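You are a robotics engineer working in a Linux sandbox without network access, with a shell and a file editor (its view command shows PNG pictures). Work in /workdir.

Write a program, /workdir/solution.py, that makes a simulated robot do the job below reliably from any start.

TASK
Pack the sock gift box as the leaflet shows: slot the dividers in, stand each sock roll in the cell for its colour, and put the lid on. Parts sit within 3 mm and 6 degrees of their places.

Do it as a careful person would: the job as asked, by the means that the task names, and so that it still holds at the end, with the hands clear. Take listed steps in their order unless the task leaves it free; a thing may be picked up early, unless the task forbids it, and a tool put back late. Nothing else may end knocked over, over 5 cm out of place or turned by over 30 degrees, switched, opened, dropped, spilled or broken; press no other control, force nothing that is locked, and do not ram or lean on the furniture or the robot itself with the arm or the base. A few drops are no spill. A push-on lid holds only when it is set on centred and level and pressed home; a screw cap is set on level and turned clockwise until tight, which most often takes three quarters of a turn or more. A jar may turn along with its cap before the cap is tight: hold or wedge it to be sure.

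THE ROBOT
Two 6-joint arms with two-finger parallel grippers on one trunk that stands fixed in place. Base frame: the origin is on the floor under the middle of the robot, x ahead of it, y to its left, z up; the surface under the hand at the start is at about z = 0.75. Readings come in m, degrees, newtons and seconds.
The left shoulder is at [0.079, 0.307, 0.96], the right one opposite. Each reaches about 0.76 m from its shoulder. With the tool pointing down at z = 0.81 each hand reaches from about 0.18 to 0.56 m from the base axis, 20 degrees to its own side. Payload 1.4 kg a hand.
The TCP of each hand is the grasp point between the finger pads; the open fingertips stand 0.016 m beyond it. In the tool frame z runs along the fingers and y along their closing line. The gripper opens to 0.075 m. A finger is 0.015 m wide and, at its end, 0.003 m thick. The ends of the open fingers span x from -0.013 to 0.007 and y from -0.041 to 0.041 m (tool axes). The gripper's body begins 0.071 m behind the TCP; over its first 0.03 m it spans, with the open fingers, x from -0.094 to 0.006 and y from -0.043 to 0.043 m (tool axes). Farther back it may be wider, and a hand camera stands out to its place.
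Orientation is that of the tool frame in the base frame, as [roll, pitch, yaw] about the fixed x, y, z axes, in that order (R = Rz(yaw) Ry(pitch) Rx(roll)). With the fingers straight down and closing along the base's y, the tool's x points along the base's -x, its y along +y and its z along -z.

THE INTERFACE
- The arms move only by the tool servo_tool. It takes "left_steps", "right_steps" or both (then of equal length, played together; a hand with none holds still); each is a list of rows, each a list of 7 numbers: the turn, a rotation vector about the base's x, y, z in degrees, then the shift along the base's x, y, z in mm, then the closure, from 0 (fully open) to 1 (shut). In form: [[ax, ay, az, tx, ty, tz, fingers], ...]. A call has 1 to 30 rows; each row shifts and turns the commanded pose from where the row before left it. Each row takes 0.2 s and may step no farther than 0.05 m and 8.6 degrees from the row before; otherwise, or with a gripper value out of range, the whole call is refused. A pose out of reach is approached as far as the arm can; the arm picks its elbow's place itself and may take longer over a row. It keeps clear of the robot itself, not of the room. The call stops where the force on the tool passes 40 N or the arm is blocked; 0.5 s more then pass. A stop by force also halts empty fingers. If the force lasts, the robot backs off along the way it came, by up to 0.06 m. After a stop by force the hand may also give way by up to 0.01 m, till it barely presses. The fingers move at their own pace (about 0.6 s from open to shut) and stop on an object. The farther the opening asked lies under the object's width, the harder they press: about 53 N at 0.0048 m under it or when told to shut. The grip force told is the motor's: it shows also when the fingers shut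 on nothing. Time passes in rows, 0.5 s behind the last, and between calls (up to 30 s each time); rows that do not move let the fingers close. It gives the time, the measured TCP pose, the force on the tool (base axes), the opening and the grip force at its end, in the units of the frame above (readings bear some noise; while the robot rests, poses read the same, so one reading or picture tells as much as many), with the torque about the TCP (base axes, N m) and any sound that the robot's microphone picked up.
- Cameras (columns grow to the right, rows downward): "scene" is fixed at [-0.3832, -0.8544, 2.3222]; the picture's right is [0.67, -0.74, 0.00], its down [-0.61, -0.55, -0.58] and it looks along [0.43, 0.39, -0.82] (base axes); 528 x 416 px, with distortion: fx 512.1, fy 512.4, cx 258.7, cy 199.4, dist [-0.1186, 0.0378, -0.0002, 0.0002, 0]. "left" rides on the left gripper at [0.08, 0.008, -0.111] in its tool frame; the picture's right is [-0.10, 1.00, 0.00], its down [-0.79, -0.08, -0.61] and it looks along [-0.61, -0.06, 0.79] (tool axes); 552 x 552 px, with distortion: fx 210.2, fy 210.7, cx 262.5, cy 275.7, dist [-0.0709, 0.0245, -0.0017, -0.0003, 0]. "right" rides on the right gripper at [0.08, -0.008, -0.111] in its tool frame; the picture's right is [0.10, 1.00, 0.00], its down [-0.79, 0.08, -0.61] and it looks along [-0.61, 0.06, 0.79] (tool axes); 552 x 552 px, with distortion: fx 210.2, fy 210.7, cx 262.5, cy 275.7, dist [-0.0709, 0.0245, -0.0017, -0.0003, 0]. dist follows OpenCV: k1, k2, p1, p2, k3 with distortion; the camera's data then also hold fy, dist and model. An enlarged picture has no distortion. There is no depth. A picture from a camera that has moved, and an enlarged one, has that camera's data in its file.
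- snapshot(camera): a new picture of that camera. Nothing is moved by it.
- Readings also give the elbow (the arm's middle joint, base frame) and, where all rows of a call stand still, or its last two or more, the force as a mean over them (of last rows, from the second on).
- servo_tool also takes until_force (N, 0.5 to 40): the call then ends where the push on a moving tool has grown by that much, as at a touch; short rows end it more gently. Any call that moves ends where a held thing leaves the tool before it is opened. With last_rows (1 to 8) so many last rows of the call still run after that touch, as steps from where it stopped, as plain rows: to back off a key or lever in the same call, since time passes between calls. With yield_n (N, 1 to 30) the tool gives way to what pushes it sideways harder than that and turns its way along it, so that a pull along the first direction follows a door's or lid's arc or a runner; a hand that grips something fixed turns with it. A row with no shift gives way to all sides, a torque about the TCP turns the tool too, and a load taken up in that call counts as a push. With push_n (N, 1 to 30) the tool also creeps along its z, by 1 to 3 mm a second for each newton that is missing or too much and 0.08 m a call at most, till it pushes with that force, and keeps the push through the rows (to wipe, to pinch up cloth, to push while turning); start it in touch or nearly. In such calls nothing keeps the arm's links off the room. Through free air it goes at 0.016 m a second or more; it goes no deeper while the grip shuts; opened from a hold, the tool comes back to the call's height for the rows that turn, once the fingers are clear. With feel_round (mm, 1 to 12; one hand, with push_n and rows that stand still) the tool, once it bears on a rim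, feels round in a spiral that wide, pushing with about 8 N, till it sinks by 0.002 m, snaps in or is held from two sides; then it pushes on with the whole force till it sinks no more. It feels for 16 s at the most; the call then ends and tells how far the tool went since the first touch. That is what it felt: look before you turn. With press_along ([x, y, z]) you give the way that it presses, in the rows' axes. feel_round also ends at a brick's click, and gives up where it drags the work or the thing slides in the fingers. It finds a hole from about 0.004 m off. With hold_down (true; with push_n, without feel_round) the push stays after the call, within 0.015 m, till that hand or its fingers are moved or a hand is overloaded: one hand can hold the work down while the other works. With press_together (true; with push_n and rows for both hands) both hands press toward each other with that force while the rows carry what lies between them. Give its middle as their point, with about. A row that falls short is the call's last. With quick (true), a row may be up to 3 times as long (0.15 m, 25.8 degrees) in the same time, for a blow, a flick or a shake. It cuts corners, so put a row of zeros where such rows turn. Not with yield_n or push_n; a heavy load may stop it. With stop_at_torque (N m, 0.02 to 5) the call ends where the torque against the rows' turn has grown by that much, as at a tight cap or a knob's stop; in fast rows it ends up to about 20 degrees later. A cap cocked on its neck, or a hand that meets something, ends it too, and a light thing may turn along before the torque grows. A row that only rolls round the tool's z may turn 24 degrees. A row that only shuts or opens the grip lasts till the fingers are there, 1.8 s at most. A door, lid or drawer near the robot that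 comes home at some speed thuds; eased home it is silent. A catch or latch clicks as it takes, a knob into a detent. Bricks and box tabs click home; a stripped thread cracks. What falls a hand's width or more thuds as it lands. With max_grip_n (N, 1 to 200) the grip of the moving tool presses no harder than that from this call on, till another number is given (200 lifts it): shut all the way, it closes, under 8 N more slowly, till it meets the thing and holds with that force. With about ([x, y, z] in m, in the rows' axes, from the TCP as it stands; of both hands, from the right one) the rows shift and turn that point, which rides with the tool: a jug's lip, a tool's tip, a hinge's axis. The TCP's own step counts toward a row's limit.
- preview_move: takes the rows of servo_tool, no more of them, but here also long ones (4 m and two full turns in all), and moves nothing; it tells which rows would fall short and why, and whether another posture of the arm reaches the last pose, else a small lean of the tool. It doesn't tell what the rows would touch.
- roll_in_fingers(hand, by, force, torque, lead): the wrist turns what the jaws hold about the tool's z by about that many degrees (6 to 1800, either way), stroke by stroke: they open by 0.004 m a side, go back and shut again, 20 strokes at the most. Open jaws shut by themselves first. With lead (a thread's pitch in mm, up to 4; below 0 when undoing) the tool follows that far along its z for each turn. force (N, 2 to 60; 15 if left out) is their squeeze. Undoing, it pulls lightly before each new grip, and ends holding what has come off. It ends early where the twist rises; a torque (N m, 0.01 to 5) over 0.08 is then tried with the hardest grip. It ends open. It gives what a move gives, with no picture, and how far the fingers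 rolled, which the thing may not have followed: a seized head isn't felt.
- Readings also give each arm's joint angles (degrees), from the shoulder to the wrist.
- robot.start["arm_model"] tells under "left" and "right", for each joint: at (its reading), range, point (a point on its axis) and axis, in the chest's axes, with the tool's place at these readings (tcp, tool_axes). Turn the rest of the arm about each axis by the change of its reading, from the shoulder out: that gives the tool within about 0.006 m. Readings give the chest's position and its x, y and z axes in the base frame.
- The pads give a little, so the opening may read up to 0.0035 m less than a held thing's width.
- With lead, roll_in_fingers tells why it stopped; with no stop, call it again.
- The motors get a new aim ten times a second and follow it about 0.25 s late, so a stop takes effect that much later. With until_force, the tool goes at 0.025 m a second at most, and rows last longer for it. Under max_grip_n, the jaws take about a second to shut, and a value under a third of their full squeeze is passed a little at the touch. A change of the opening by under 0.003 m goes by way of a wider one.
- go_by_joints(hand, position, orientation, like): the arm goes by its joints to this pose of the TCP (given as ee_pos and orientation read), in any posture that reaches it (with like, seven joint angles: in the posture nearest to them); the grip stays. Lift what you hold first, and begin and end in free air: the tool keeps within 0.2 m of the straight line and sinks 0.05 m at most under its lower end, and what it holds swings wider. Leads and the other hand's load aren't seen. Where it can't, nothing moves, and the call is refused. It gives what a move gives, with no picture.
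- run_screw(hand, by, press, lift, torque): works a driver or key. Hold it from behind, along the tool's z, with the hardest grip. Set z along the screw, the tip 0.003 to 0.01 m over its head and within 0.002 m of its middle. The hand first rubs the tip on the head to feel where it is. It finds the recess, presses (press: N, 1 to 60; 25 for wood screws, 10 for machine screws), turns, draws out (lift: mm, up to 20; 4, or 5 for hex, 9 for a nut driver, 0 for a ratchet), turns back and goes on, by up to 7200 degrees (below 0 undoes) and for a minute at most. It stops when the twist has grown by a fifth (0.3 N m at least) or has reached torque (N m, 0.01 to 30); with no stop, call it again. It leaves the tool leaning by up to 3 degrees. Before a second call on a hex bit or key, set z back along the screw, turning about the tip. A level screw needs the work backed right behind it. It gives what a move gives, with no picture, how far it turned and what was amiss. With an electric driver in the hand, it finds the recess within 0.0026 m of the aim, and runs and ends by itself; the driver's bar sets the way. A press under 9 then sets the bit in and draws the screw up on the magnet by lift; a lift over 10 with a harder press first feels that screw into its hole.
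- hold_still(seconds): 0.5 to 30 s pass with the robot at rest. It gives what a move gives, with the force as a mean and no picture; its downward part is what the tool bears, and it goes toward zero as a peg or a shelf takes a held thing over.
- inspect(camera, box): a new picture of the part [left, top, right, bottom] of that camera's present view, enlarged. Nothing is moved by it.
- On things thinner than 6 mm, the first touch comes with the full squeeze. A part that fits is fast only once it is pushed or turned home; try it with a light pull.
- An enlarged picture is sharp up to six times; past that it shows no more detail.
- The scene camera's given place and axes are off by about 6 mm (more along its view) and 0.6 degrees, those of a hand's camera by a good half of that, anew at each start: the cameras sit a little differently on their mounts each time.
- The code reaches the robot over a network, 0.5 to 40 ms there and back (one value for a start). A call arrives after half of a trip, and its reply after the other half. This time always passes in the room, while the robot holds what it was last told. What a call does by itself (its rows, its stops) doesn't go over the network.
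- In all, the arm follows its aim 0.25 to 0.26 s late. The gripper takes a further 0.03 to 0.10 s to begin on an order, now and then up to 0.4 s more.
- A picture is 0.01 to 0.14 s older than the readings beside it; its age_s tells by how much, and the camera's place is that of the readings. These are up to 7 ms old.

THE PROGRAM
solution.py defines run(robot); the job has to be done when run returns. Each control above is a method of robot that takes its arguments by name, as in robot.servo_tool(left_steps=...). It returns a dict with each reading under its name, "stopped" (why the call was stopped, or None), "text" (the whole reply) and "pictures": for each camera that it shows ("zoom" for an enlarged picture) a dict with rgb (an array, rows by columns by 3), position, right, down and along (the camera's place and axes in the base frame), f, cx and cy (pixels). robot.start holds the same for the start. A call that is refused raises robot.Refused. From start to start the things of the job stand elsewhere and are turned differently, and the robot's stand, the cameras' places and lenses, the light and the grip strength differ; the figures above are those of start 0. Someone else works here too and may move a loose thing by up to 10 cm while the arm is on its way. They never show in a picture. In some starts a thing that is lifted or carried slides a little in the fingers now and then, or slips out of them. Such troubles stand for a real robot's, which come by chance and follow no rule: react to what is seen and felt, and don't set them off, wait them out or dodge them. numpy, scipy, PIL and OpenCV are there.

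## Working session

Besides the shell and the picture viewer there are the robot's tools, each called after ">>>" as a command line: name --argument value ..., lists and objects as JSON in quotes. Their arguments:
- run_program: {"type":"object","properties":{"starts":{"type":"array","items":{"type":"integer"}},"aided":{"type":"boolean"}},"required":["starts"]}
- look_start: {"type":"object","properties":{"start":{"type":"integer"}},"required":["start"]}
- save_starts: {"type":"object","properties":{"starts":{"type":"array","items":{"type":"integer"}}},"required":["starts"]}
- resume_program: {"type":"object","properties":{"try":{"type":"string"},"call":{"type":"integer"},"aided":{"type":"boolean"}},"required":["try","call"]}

Start 0 reads:
clock: 0.0
left_ee_pos: [0.2933, 0.4119, 0.9691]
left_orientation: [179.5, -0.1, -179.9]
left_force: [0.6, 0.0, -0.1]
left_torque: [0.03, 0.01, -0.01]
left_opening: 0.075
left_grip_force: 0.0
left_joint angles: [-21.7, 5.8, 0.0, 101.0, 73.1, 90.5, -21.5]
left_elbow: [0.104, 0.317, 1.223]
right_ee_pos: [0.3623, -0.2435, 0.971]
right_orientation: [179.7, -0.1, 180.0]
right_force: [-0.4, -0.8, -0.6]
right_torque: [0.02, 0.03, 0.0]
right_opening: 0.075
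right_grip_force: 0.0
right_joint angles: [9.2, 17.4, 0.0, 86.5, 76.2, 89.7, 9.1]
right_elbow: [0.1579, -0.284, 1.2119]
chest position: [0.0001, 0.0002, 0.9601]
chest axes: [[1.0, -0.0002, 0.0], [0.0002, 1.0, 0.0], [0.0, 0.0, 1.0]]
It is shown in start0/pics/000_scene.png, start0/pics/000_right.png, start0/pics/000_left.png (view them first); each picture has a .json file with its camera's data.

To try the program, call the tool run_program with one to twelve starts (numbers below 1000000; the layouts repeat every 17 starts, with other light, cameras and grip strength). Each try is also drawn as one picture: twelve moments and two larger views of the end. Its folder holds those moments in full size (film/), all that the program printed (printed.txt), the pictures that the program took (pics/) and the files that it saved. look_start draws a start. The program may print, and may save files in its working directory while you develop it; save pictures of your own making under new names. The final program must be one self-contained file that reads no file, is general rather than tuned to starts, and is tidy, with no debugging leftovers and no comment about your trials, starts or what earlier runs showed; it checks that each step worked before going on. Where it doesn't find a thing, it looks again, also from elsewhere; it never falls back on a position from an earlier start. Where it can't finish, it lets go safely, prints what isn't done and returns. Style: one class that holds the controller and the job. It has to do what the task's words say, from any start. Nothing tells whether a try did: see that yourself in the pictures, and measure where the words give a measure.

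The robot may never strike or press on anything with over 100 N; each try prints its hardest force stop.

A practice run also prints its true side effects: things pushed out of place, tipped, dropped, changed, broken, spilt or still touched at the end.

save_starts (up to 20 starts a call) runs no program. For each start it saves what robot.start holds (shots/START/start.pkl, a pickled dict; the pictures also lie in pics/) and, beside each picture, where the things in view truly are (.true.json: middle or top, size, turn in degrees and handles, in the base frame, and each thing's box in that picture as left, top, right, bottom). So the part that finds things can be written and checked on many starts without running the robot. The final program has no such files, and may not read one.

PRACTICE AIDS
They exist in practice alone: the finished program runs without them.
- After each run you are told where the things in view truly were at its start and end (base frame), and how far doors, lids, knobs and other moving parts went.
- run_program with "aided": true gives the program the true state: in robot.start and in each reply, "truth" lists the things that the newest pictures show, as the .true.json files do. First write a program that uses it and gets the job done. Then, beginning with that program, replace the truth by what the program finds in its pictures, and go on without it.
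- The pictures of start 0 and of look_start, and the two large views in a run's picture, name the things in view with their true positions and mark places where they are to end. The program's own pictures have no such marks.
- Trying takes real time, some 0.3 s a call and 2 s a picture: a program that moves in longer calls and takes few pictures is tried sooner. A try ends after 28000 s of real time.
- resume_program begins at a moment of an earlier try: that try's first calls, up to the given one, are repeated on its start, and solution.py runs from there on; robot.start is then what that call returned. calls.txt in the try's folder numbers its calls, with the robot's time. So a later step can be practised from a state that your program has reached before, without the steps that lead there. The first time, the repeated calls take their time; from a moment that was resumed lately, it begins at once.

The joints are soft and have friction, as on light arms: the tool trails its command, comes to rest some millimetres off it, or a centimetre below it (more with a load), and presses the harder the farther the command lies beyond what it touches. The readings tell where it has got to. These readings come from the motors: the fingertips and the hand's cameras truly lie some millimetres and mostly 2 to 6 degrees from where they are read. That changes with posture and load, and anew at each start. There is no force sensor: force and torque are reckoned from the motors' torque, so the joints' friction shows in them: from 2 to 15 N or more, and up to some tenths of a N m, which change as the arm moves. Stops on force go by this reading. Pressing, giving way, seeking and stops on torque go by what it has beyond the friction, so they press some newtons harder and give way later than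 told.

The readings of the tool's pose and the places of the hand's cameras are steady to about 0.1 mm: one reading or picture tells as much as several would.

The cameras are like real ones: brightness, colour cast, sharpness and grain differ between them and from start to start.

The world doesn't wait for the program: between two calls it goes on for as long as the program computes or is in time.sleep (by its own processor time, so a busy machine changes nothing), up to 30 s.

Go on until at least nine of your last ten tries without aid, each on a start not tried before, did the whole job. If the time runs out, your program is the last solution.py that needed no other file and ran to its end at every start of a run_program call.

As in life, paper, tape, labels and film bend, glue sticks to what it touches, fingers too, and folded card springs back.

```bash
cd /workdir; ls -laR . | head -50; cat start0/pics/*.json; nproc; python3 -c "import cv2, scipy, numpy; print(cv2.__version__, scipy.__version__, numpy.__version__)"
```

```text
.:
total 16
drwxr-xr-x  4 agent agent 4096 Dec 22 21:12 .
drwxr-xr-x 22 root  root  4096 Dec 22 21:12 ..
drwxr-xr-x  2 agent agent 4096 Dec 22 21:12 pics
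drwxr-xr-x  3 agent agent 4096 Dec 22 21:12 start0

./pics:
total 8
drwxr-xr-x 2 agent agent 4096 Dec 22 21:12 .
drwxr-xr-x 4 agent agent 4096 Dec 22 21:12 ..

./start0:
total 12
drwxr-xr-x 3 agent agent 4096 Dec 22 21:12 .
drwxr-xr-x 4 agent agent 4096 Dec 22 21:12 ..
drwxr-xr-x 2 agent agent 4096 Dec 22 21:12 pics

./start0/pics:
total 1232
drwxr-xr-x 2 agent agent   4096 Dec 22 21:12 .
drwxr-xr-x 3 agent agent   4096 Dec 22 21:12 ..
-rw-r--r-- 1 agent agent    279 Jan  1  1970 000_left.json
-rw-r--r-- 1 agent agent 478508 Jan  1  1970 000_left.png
-rw-r--r-- 1 agent agent    278 Jan  1  1970 000_right.json
-rw-r--r-- 1 agent agent 399509 Jan  1  1970 000_right.png
-rw-r--r-- 1 agent agent    279 Jan  1  1970 000_scene.json
-rw-r--r-- 1 agent agent 356721 Jan  1  1970 000_scene.png
{"position": [0.2132, 0.4182, 1.0795], "right": [0.0957, 0.9954, 0.0086], "down": [0.7877, -0.0809, 0.6108], "along": [0.6087, -0.0518, -0.7918], "f": 210.2, "cx": 262.5, "cy": 275.7, "fy": 210.7, "dist": [-0.0709, 0.0245, -0.0017, -0.0003, 0], "model": "radial", "age_s": 0.053}{"position": [0.2814, -0.2513, 1.0832], "right": [-0.0981, 0.9952, 0.0046], "down": [0.788, 0.0749, 0.6111], "along": [0.6078, 0.0636, -0.7916], "f": 210.2, "cx": 262.5, "cy": 275.7, "fy": 210.7, "dist": [-0.0709, 0.0245, -0.0017, -0.0003, 0], "model": "radial", "age_s": 0.052}{"position": [-0.3832, -0.8544, 2.3222], "right": [0.6692, -0.7431, 0.0], "down": [-0.6075, -0.5472, -0.5758], "along": [0.4278, 0.3853, -0.8176], "f": 512.1, "cx": 258.7, "cy": 199.4, "fy": 512.4, "dist": [-0.1186, 0.0378, -0.0002, 0.0002, 0], "model": "radial", "age_s": 0.032}2
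4.12.0 1.16.1 2.3.5
```

View /workdir/start0/pics/000_scene.png

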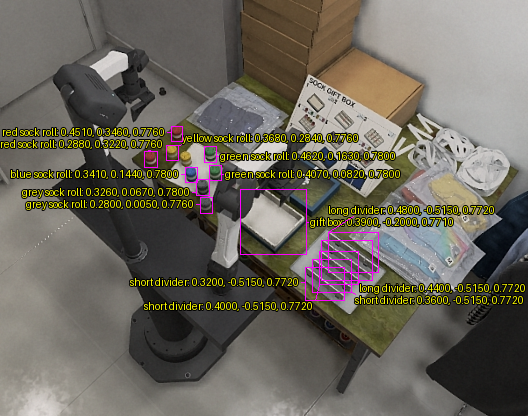

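View /workdir/start0/pics/000_right.png

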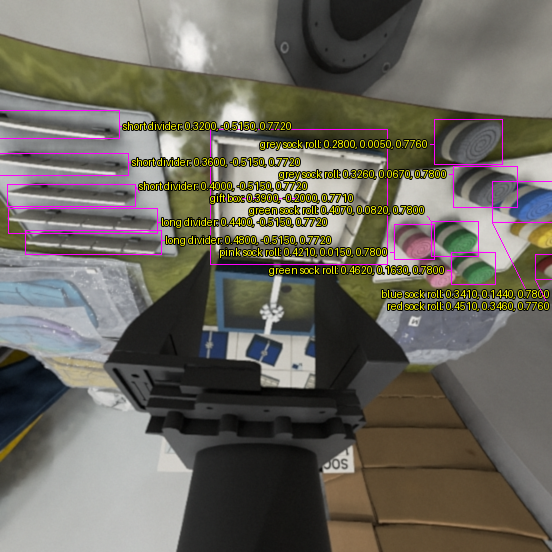

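View /workdir/start0/pics/000_left.png

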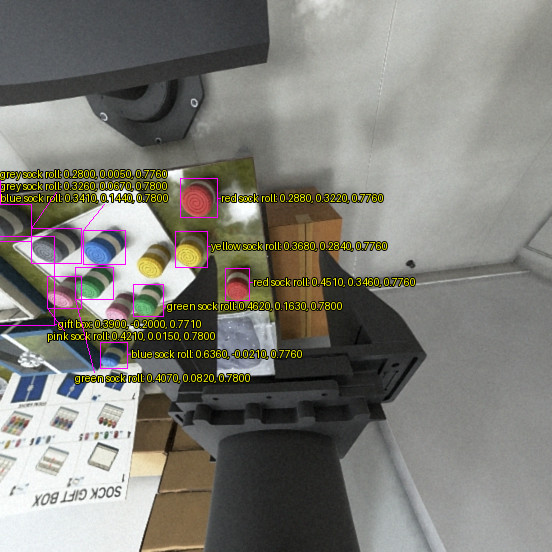

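>>> save_starts --starts '[0,1,2,3,4,5,6,7,8,9,10,11,12,13,14,15,16]'

```text
shots/0: start.pkl, pics/000_scene.true.json, pics/000_right.true.json, pics/000_left.true.json
shots/1: start.pkl, pics/000_scene.true.json, pics/000_right.true.json, pics/000_left.true.json
shots/2: start.pkl, pics/000_scene.true.json, pics/000_right.true.json, pics/000_left.true.json
shots/3: start.pkl, pics/000_scene.true.json, pics/000_right.true.json, pics/000_left.true.json
shots/4: start.pkl, pics/000_scene.true.json, pics/000_right.true.json, pics/000_left.true.json
shots/5: start.pkl, pics/000_scene.true.json, pics/000_right.true.json, pics/000_left.true.json
shots/6: start.pkl, pics/000_scene.true.json, pics/000_right.true.json, pics/000_left.true.json
shots/7: start.pkl, pics/000_scene.true.json, pics/000_right.true.json, pics/000_left.true.json
shots/8: start.pkl, pics/000_scene.true.json, pics/000_right.true.json, pics/000_left.true.json
shots/9: start.pkl, pics/000_scene.true.json, pics/000_right.true.json, pics/000_left.true.json
shots/10: start.pkl, pics/000_scene.true.json, pics/000_right.true.json, pics/000_left.true.json
shots/11: start.pkl, pics/000_scene.true.json, pics/000_right.true.json, pics/000_left.true.json
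shots/12: start.pkl, pics/000_scene.true.json, pics/000_right.true.json, pics/000_left.true.json
shots/13: start.pkl, pics/000_scene.true.json, pics/000_right.true.json, pics/000_left.true.json
shots/14: start.pkl, pics/000_scene.true.json, pics/000_right.true.json, pics/000_left.true.json
shots/15: start.pkl, pics/000_scene.true.json, pics/000_right.true.json, pics/000_left.true.json
shots/16: start.pkl, pics/000_scene.true.json, pics/000_right.true.json, pics/000_left.true.json
```

>>> look_start --start 1

```text
clock: 0.0
left_ee_pos: [0.2921, 0.4122, 0.9694]
left_orientation: [179.5, -0.3, 180.0]
left_force: [-0.2, -0.3, 0.0]
left_torque: [0.01, -0.02, -0.04]
left_opening: 0.075
left_grip_force: 0.1
left_joint angles: [-21.8, 5.7, 0.0, 101.0, 73.3, 90.6, -21.8]
left_elbow: [0.103, 0.3169, 1.2229]
right_ee_pos: [0.3079, -0.2465, 1.0127]
right_orientation: [179.7, 0.1, -180.0]
right_force: [0.2, -1.5, 0.3]
right_torque: [0.0, 0.02, -0.01]
right_opening: 0.075
right_grip_force: 0.0
right_joint angles: [10.3, 5.6, 0.0, 91.3, 82.9, 89.7, 10.2]
right_elbow: [0.1051, -0.292, 1.2231]
chest position: [0.0002, 0.0, 0.9599]
chest axes: [[1.0, -0.0002, 0.0], [0.0002, 1.0, 0.0], [0.0, 0.0, 1.0]]
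pictures: runs/002_start1/pics/000_scene.png, runs/002_start1/pics/000_right.png, runs/002_start1/pics/000_left.png
```

```bash
cd /workdir; ls shots/0 shots/0/pics; cat shots/0/pics/000_scene.true.json; echo; python3 -c "
import pickle
s=pickle.load(open('shots/0/start.pkl','rb'))
for k,v in s.items():
    if k=='pictures':
        for c,p in v.items(): print(c,{a:(b if a!='rgb' else b.shape) for a,b in p.items()})
    else: print(k,repr(v))
"
```

```text
shots/0:
pics
start.pkl

shots/0/pics:
000_left.json
000_left.png
000_left.true.json
000_right.json
000_right.png
000_right.true.json
000_scene.json
000_scene.png
000_scene.true.json
{"time_s": 0.0, "things": [{"name": "gift box", "centre": [0.39, -0.2, 0.771], "size": [0.224, 0.173, 0.042], "yaw": -90.0, "tilt": 0, "foot_top_z": [0.75, 0.792], "box": [240, 189, 306, 254]}, {"name": "long divider", "centre": [0.44, -0.515, 0.772], "size": [0.209, 0.003, 0.036], "yaw": -90.0, "tilt": 0, "foot_top_z": [0.754, 0.79], "box": [321, 240, 372, 280]}, {"name": "long divider", "centre": [0.48, -0.515, 0.772], "size": [0.209, 0.003, 0.036], "yaw": -90.0, "tilt": 0, "foot_top_z": [0.754, 0.79], "box": [328, 232, 378, 272]}, {"name": "short divider", "centre": [0.32, -0.515, 0.772], "size": [0.158, 0.003, 0.036], "yaw": -90.0, "tilt": 0, "foot_top_z": [0.754, 0.79], "box": [305, 267, 344, 300]}, {"name": "short divider", "centre": [0.36, -0.515, 0.772], "size": [0.158, 0.003, 0.036], "yaw": -90.0, "tilt": 0, "foot_top_z": [0.754, 0.79], "box": [312, 259, 351, 292]}, {"name": "short divider", "centre": [0.4, -0.515, 0.772], "size": [0.158, 0.003, 0.036], "yaw": -90.0, "tilt": 0, "foot_top_z": [0.754, 0.79], "box": [319, 251, 358, 284]}, {"name": "pink sock roll", "centre": [0.421, 0.015, 0.78], "size": [0.042, 0.042, 0.052], "yaw":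 -78.0, "tilt": 0, "foot_top_z": [0.754, 0.806]}, {"name": "yellow sock roll", "centre": [0.368, 0.284, 0.776], "size": [0.042, 0.042, 0.052], "yaw": -113.0, "tilt": 0, "foot_top_z": [0.75, 0.802], "box": [166, 145, 178, 160]}, {"name": "green sock roll", "centre": [0.462, 0.163, 0.78], "size": [0.042, 0.042, 0.052], "yaw": -4.0, "tilt": 0, "foot_top_z": [0.754, 0.806], "box": [204, 146, 216, 162]}, {"name": "red sock roll", "centre": [0.288, 0.322, 0.776], "size": [0.042, 0.042, 0.052], "yaw": 135.0, "tilt": 0, "foot_top_z": [0.75, 0.802], "box": [144, 151, 157, 167]}, {"name": "blue sock roll", "centre": [0.341, 0.144, 0.78], "size": [0.042, 0.042, 0.052], "yaw": -80.0, "tilt": 0, "foot_top_z": [0.754, 0.806], "box": [185, 167, 197, 182]}, {"name": "grey sock roll", "centre": [0.326, 0.067, 0.78], "size": [0.042, 0.042, 0.052], "yaw": -171.0, "tilt": 0, "foot_top_z": [0.754, 0.806], "box": [196, 179, 209, 195]}, {"name": "grey sock roll", "centre": [0.28, 0.005, 0.776], "size": [0.042, 0.042, 0.052], "yaw": -35.0, "tilt": 0, "foot_top_z": [0.75, 0.802], "box": [200, 197, 212, 213]}, {"name": "blue sock roll", "centre": [0.636, -0.021, 0.776], "size": [0.042, 0.042, 0.052], "yaw": 119.0, "tilt": 0, "foot_top_z": [0.75, 0.802]}, {"name": "red sock roll", "centre": [0.451, 0.346, 0.776], "size": [0.042, 0.042, 0.052], "yaw": -157.0, "tilt": 0, "foot_top_z": [0.75, 0.802], "box": [171, 126, 182, 141]}, {"name": "green sock roll", "centre": [0.407, 0.082, 0.78], "size": [0.042, 0.042, 0.052], "yaw": -105.0, "tilt": 0, "foot_top_z": [0.754, 0.806], "box": [209, 165, 221, 180]}]}
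stopped None
text 'clock: 0.0\nleft_ee_pos: [0.2933, 0.4119, 0.9691]\nleft_orientation: [179.5, -0.1, -179.9]\nleft_force: [0.6, 0.0, -0.1]\nleft_torque: [0.03, 0.01, -0.01]\nleft_opening: 0.075\nleft_grip_force: 0.0\nleft_joint angles: [-21.7, 5.8, 0.0, 101.0, 73.1, 90.5, -21.5]\nleft_elbow: [0.104, 0.317, 1.223]\nright_ee_pos: [0.3623, -0.2435, 0.971]\nright_orientation: [179.7, -0.1, 180.0]\nright_force: [-0.4, -0.8, -0.6]\nright_torque: [0.02, 0.03, 0.0]\nright_opening: 0.075\nright_grip_force: 0.0\nright_joint angles: [9.2, 17.4, 0.0, 86.5, 76.2, 89.7, 9.1]\nright_elbow: [0.1579, -0.284, 1.2119]\nchest position: [0.0001, 0.0002, 0.9601]\nchest axes: [[1.0, -0.0002, 0.0], [0.0002, 1.0, 0.0], [0.0, 0.0, 1.0]]'
clock 0.0
left_ee_pos [0.2933, 0.4119, 0.9691]
left_orientation [179.5, -0.1, -179.9]
left_force [0.6, 0.0, -0.1]
left_torque [0.03, 0.01, -0.01]
left_opening 0.075
left_grip_force 0.0
left_joint angles [-21.7, 5.8, 0.0, 101.0, 73.1, 90.5, -21.5]
left_elbow [0.104, 0.317, 1.223]
right_ee_pos [0.3623, -0.2435, 0.971]
right_orientation [179.7, -0.1, 180.0]
right_force [-0.4, -0.8, -0.6]
right_torque [0.02, 0.03, 0.0]
right_opening 0.075
right_grip_force 0.0
right_joint angles [9.2, 17.4, 0.0, 86.5, 76.2, 89.7, 9.1]
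right_elbow [0.1579, -0.284, 1.2119]
chest position [0.0001, 0.0002, 0.9601]
chest axes [[1.0, -0.0002, 0.0], [0.0002, 1.0, 0.0], [0.0, 0.0, 1.0]]
scene {'position': array([-0.3832, -0.8544,  2.3222]), 'right': array([ 0.6692, -0.7431,  0.    ]), 'down': array([-0.6075, -0.5472, -0.5758]), 'along': array([ 0.4278,  0.3853, -0.8176]), 'f': 512.1, 'cx': 258.7, 'cy': 199.4, 'fy': 512.4, 'dist': array([-0.1186,  0.0378, -0.0002,  0.0002,  0.    ]), 'model': 'radial', 'age_s': 0.032, 'rgb': (416, 528, 3)}
right {'position': array([ 0.2814, -0.2513,  1.0832]), 'right': array([-0.0981,  0.9952,  0.0046]), 'down': array([0.788 , 0.0749, 0.6111]), 'along': array([ 0.6078,  0.0636, -0.7916]), 'f': 210.2, 'cx': 262.5, 'cy': 275.7, 'fy': 210.7, 'dist': array([-0.0709,  0.0245, -0.0017, -0.0003,  0.    ]), 'model': 'radial', 'age_s': 0.052, 'rgb': (552, 552, 3)}
left {'position': array([0.2132, 0.4182, 1.0795]), 'right': array([0.0957, 0.9954, 0.0086]), 'down': array([ 0.7877, -0.0809,  0.6108]), 'along': array([ 0.6087, -0.0518, -0.7918]), 'f': 210.2, 'cx': 262.5, 'cy': 275.7, 'fy': 210.7, 'dist': array([-0.0709,  0.0245, -0.0017, -0.0003,  0.    ]), 'model': 'radial', 'age_s': 0.053, 'rgb': (552, 552, 3)}
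arm_model {'left': {'at': [-21.68, 5.82, 0.0, 100.98, 73.08, 90.52, -21.53], 'range': [[-148.0, 173.0], [-88.0, 118.0], [0.0, 0.0], [2.0, 175.0], [-88.0, 88.0], [2.0, 178.0], [-118.0, 118.0]], 'point': [[0.06, 0.3, -0.0409], [0.0786, 0.3074, 0.0], [0.0786, 0.3074, 0.0], [0.1035, 0.3173, 0.2626], [0.3375, 0.4103, 0.2492], [0.3744, 0.425, 0.1753], [0.3376, 0.4107, 0.14]], 'axis': [[0.0, 0.0, -1.0], [-0.3694, 0.9293, 0.0], [0.0, 0.0, 0.0], [-0.3694, 0.9293, 0.0], [-0.3694, 0.9293, 0.0], [0.9293, 0.3694, 0.0021], [0.0015, -0.0093, 1.0]], 'slides': [False, False, False, False, False, False, False], 'tcp': [0.2934, 0.4118, 0.009], 'tool_axes': [[-1.0, -0.0025, 0.0014], [-0.0025, 1.0, 0.0093], [-0.0015, 0.0093, -1.0]]}, 'right': {'at': [9.16, 17.39, 0.0, 86.51, 76.18, 89.7, 9.11], 'range': [[-148.0, 173.0], [-88.0, 118.0], [0.0, 0.0], [2.0, 175.0], [-88.0, 88.0], [2.0, 178.0], [-118.0, 118.0]], 'point': [[0.06, -0.3, -0.0409], [0.0797, -0.2968, 0.0], [0.0797, -0.2968, 0.0], [0.1576, -0.2842, 0.2519], [0.4066, -0.2441, 0.2513], [0.4455, -0.2378, 0.1773], [0.4065, -0.2439, 0.142]], 'axis': [[0.0, 0.0, 1.0], [-0.1593, 0.9872, 0.0], [0.0, 0.0, 0.0], [-0.1593, 0.9872, 0.0], [-0.1593, 0.9872, 0.0], [-0.9872, -0.1593, 0.0013], [-0.0021, 0.0049, -1.0]], 'slides': [False, False, False, False, False, False, False], 'tcp': [0.3622, -0.2433, 0.0111], 'tool_axes': [[-1.0, -0.0009, 0.0021], [-0.0009, 1.0, 0.0049], [-0.0021, 0.0049, -1.0]]}}
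```

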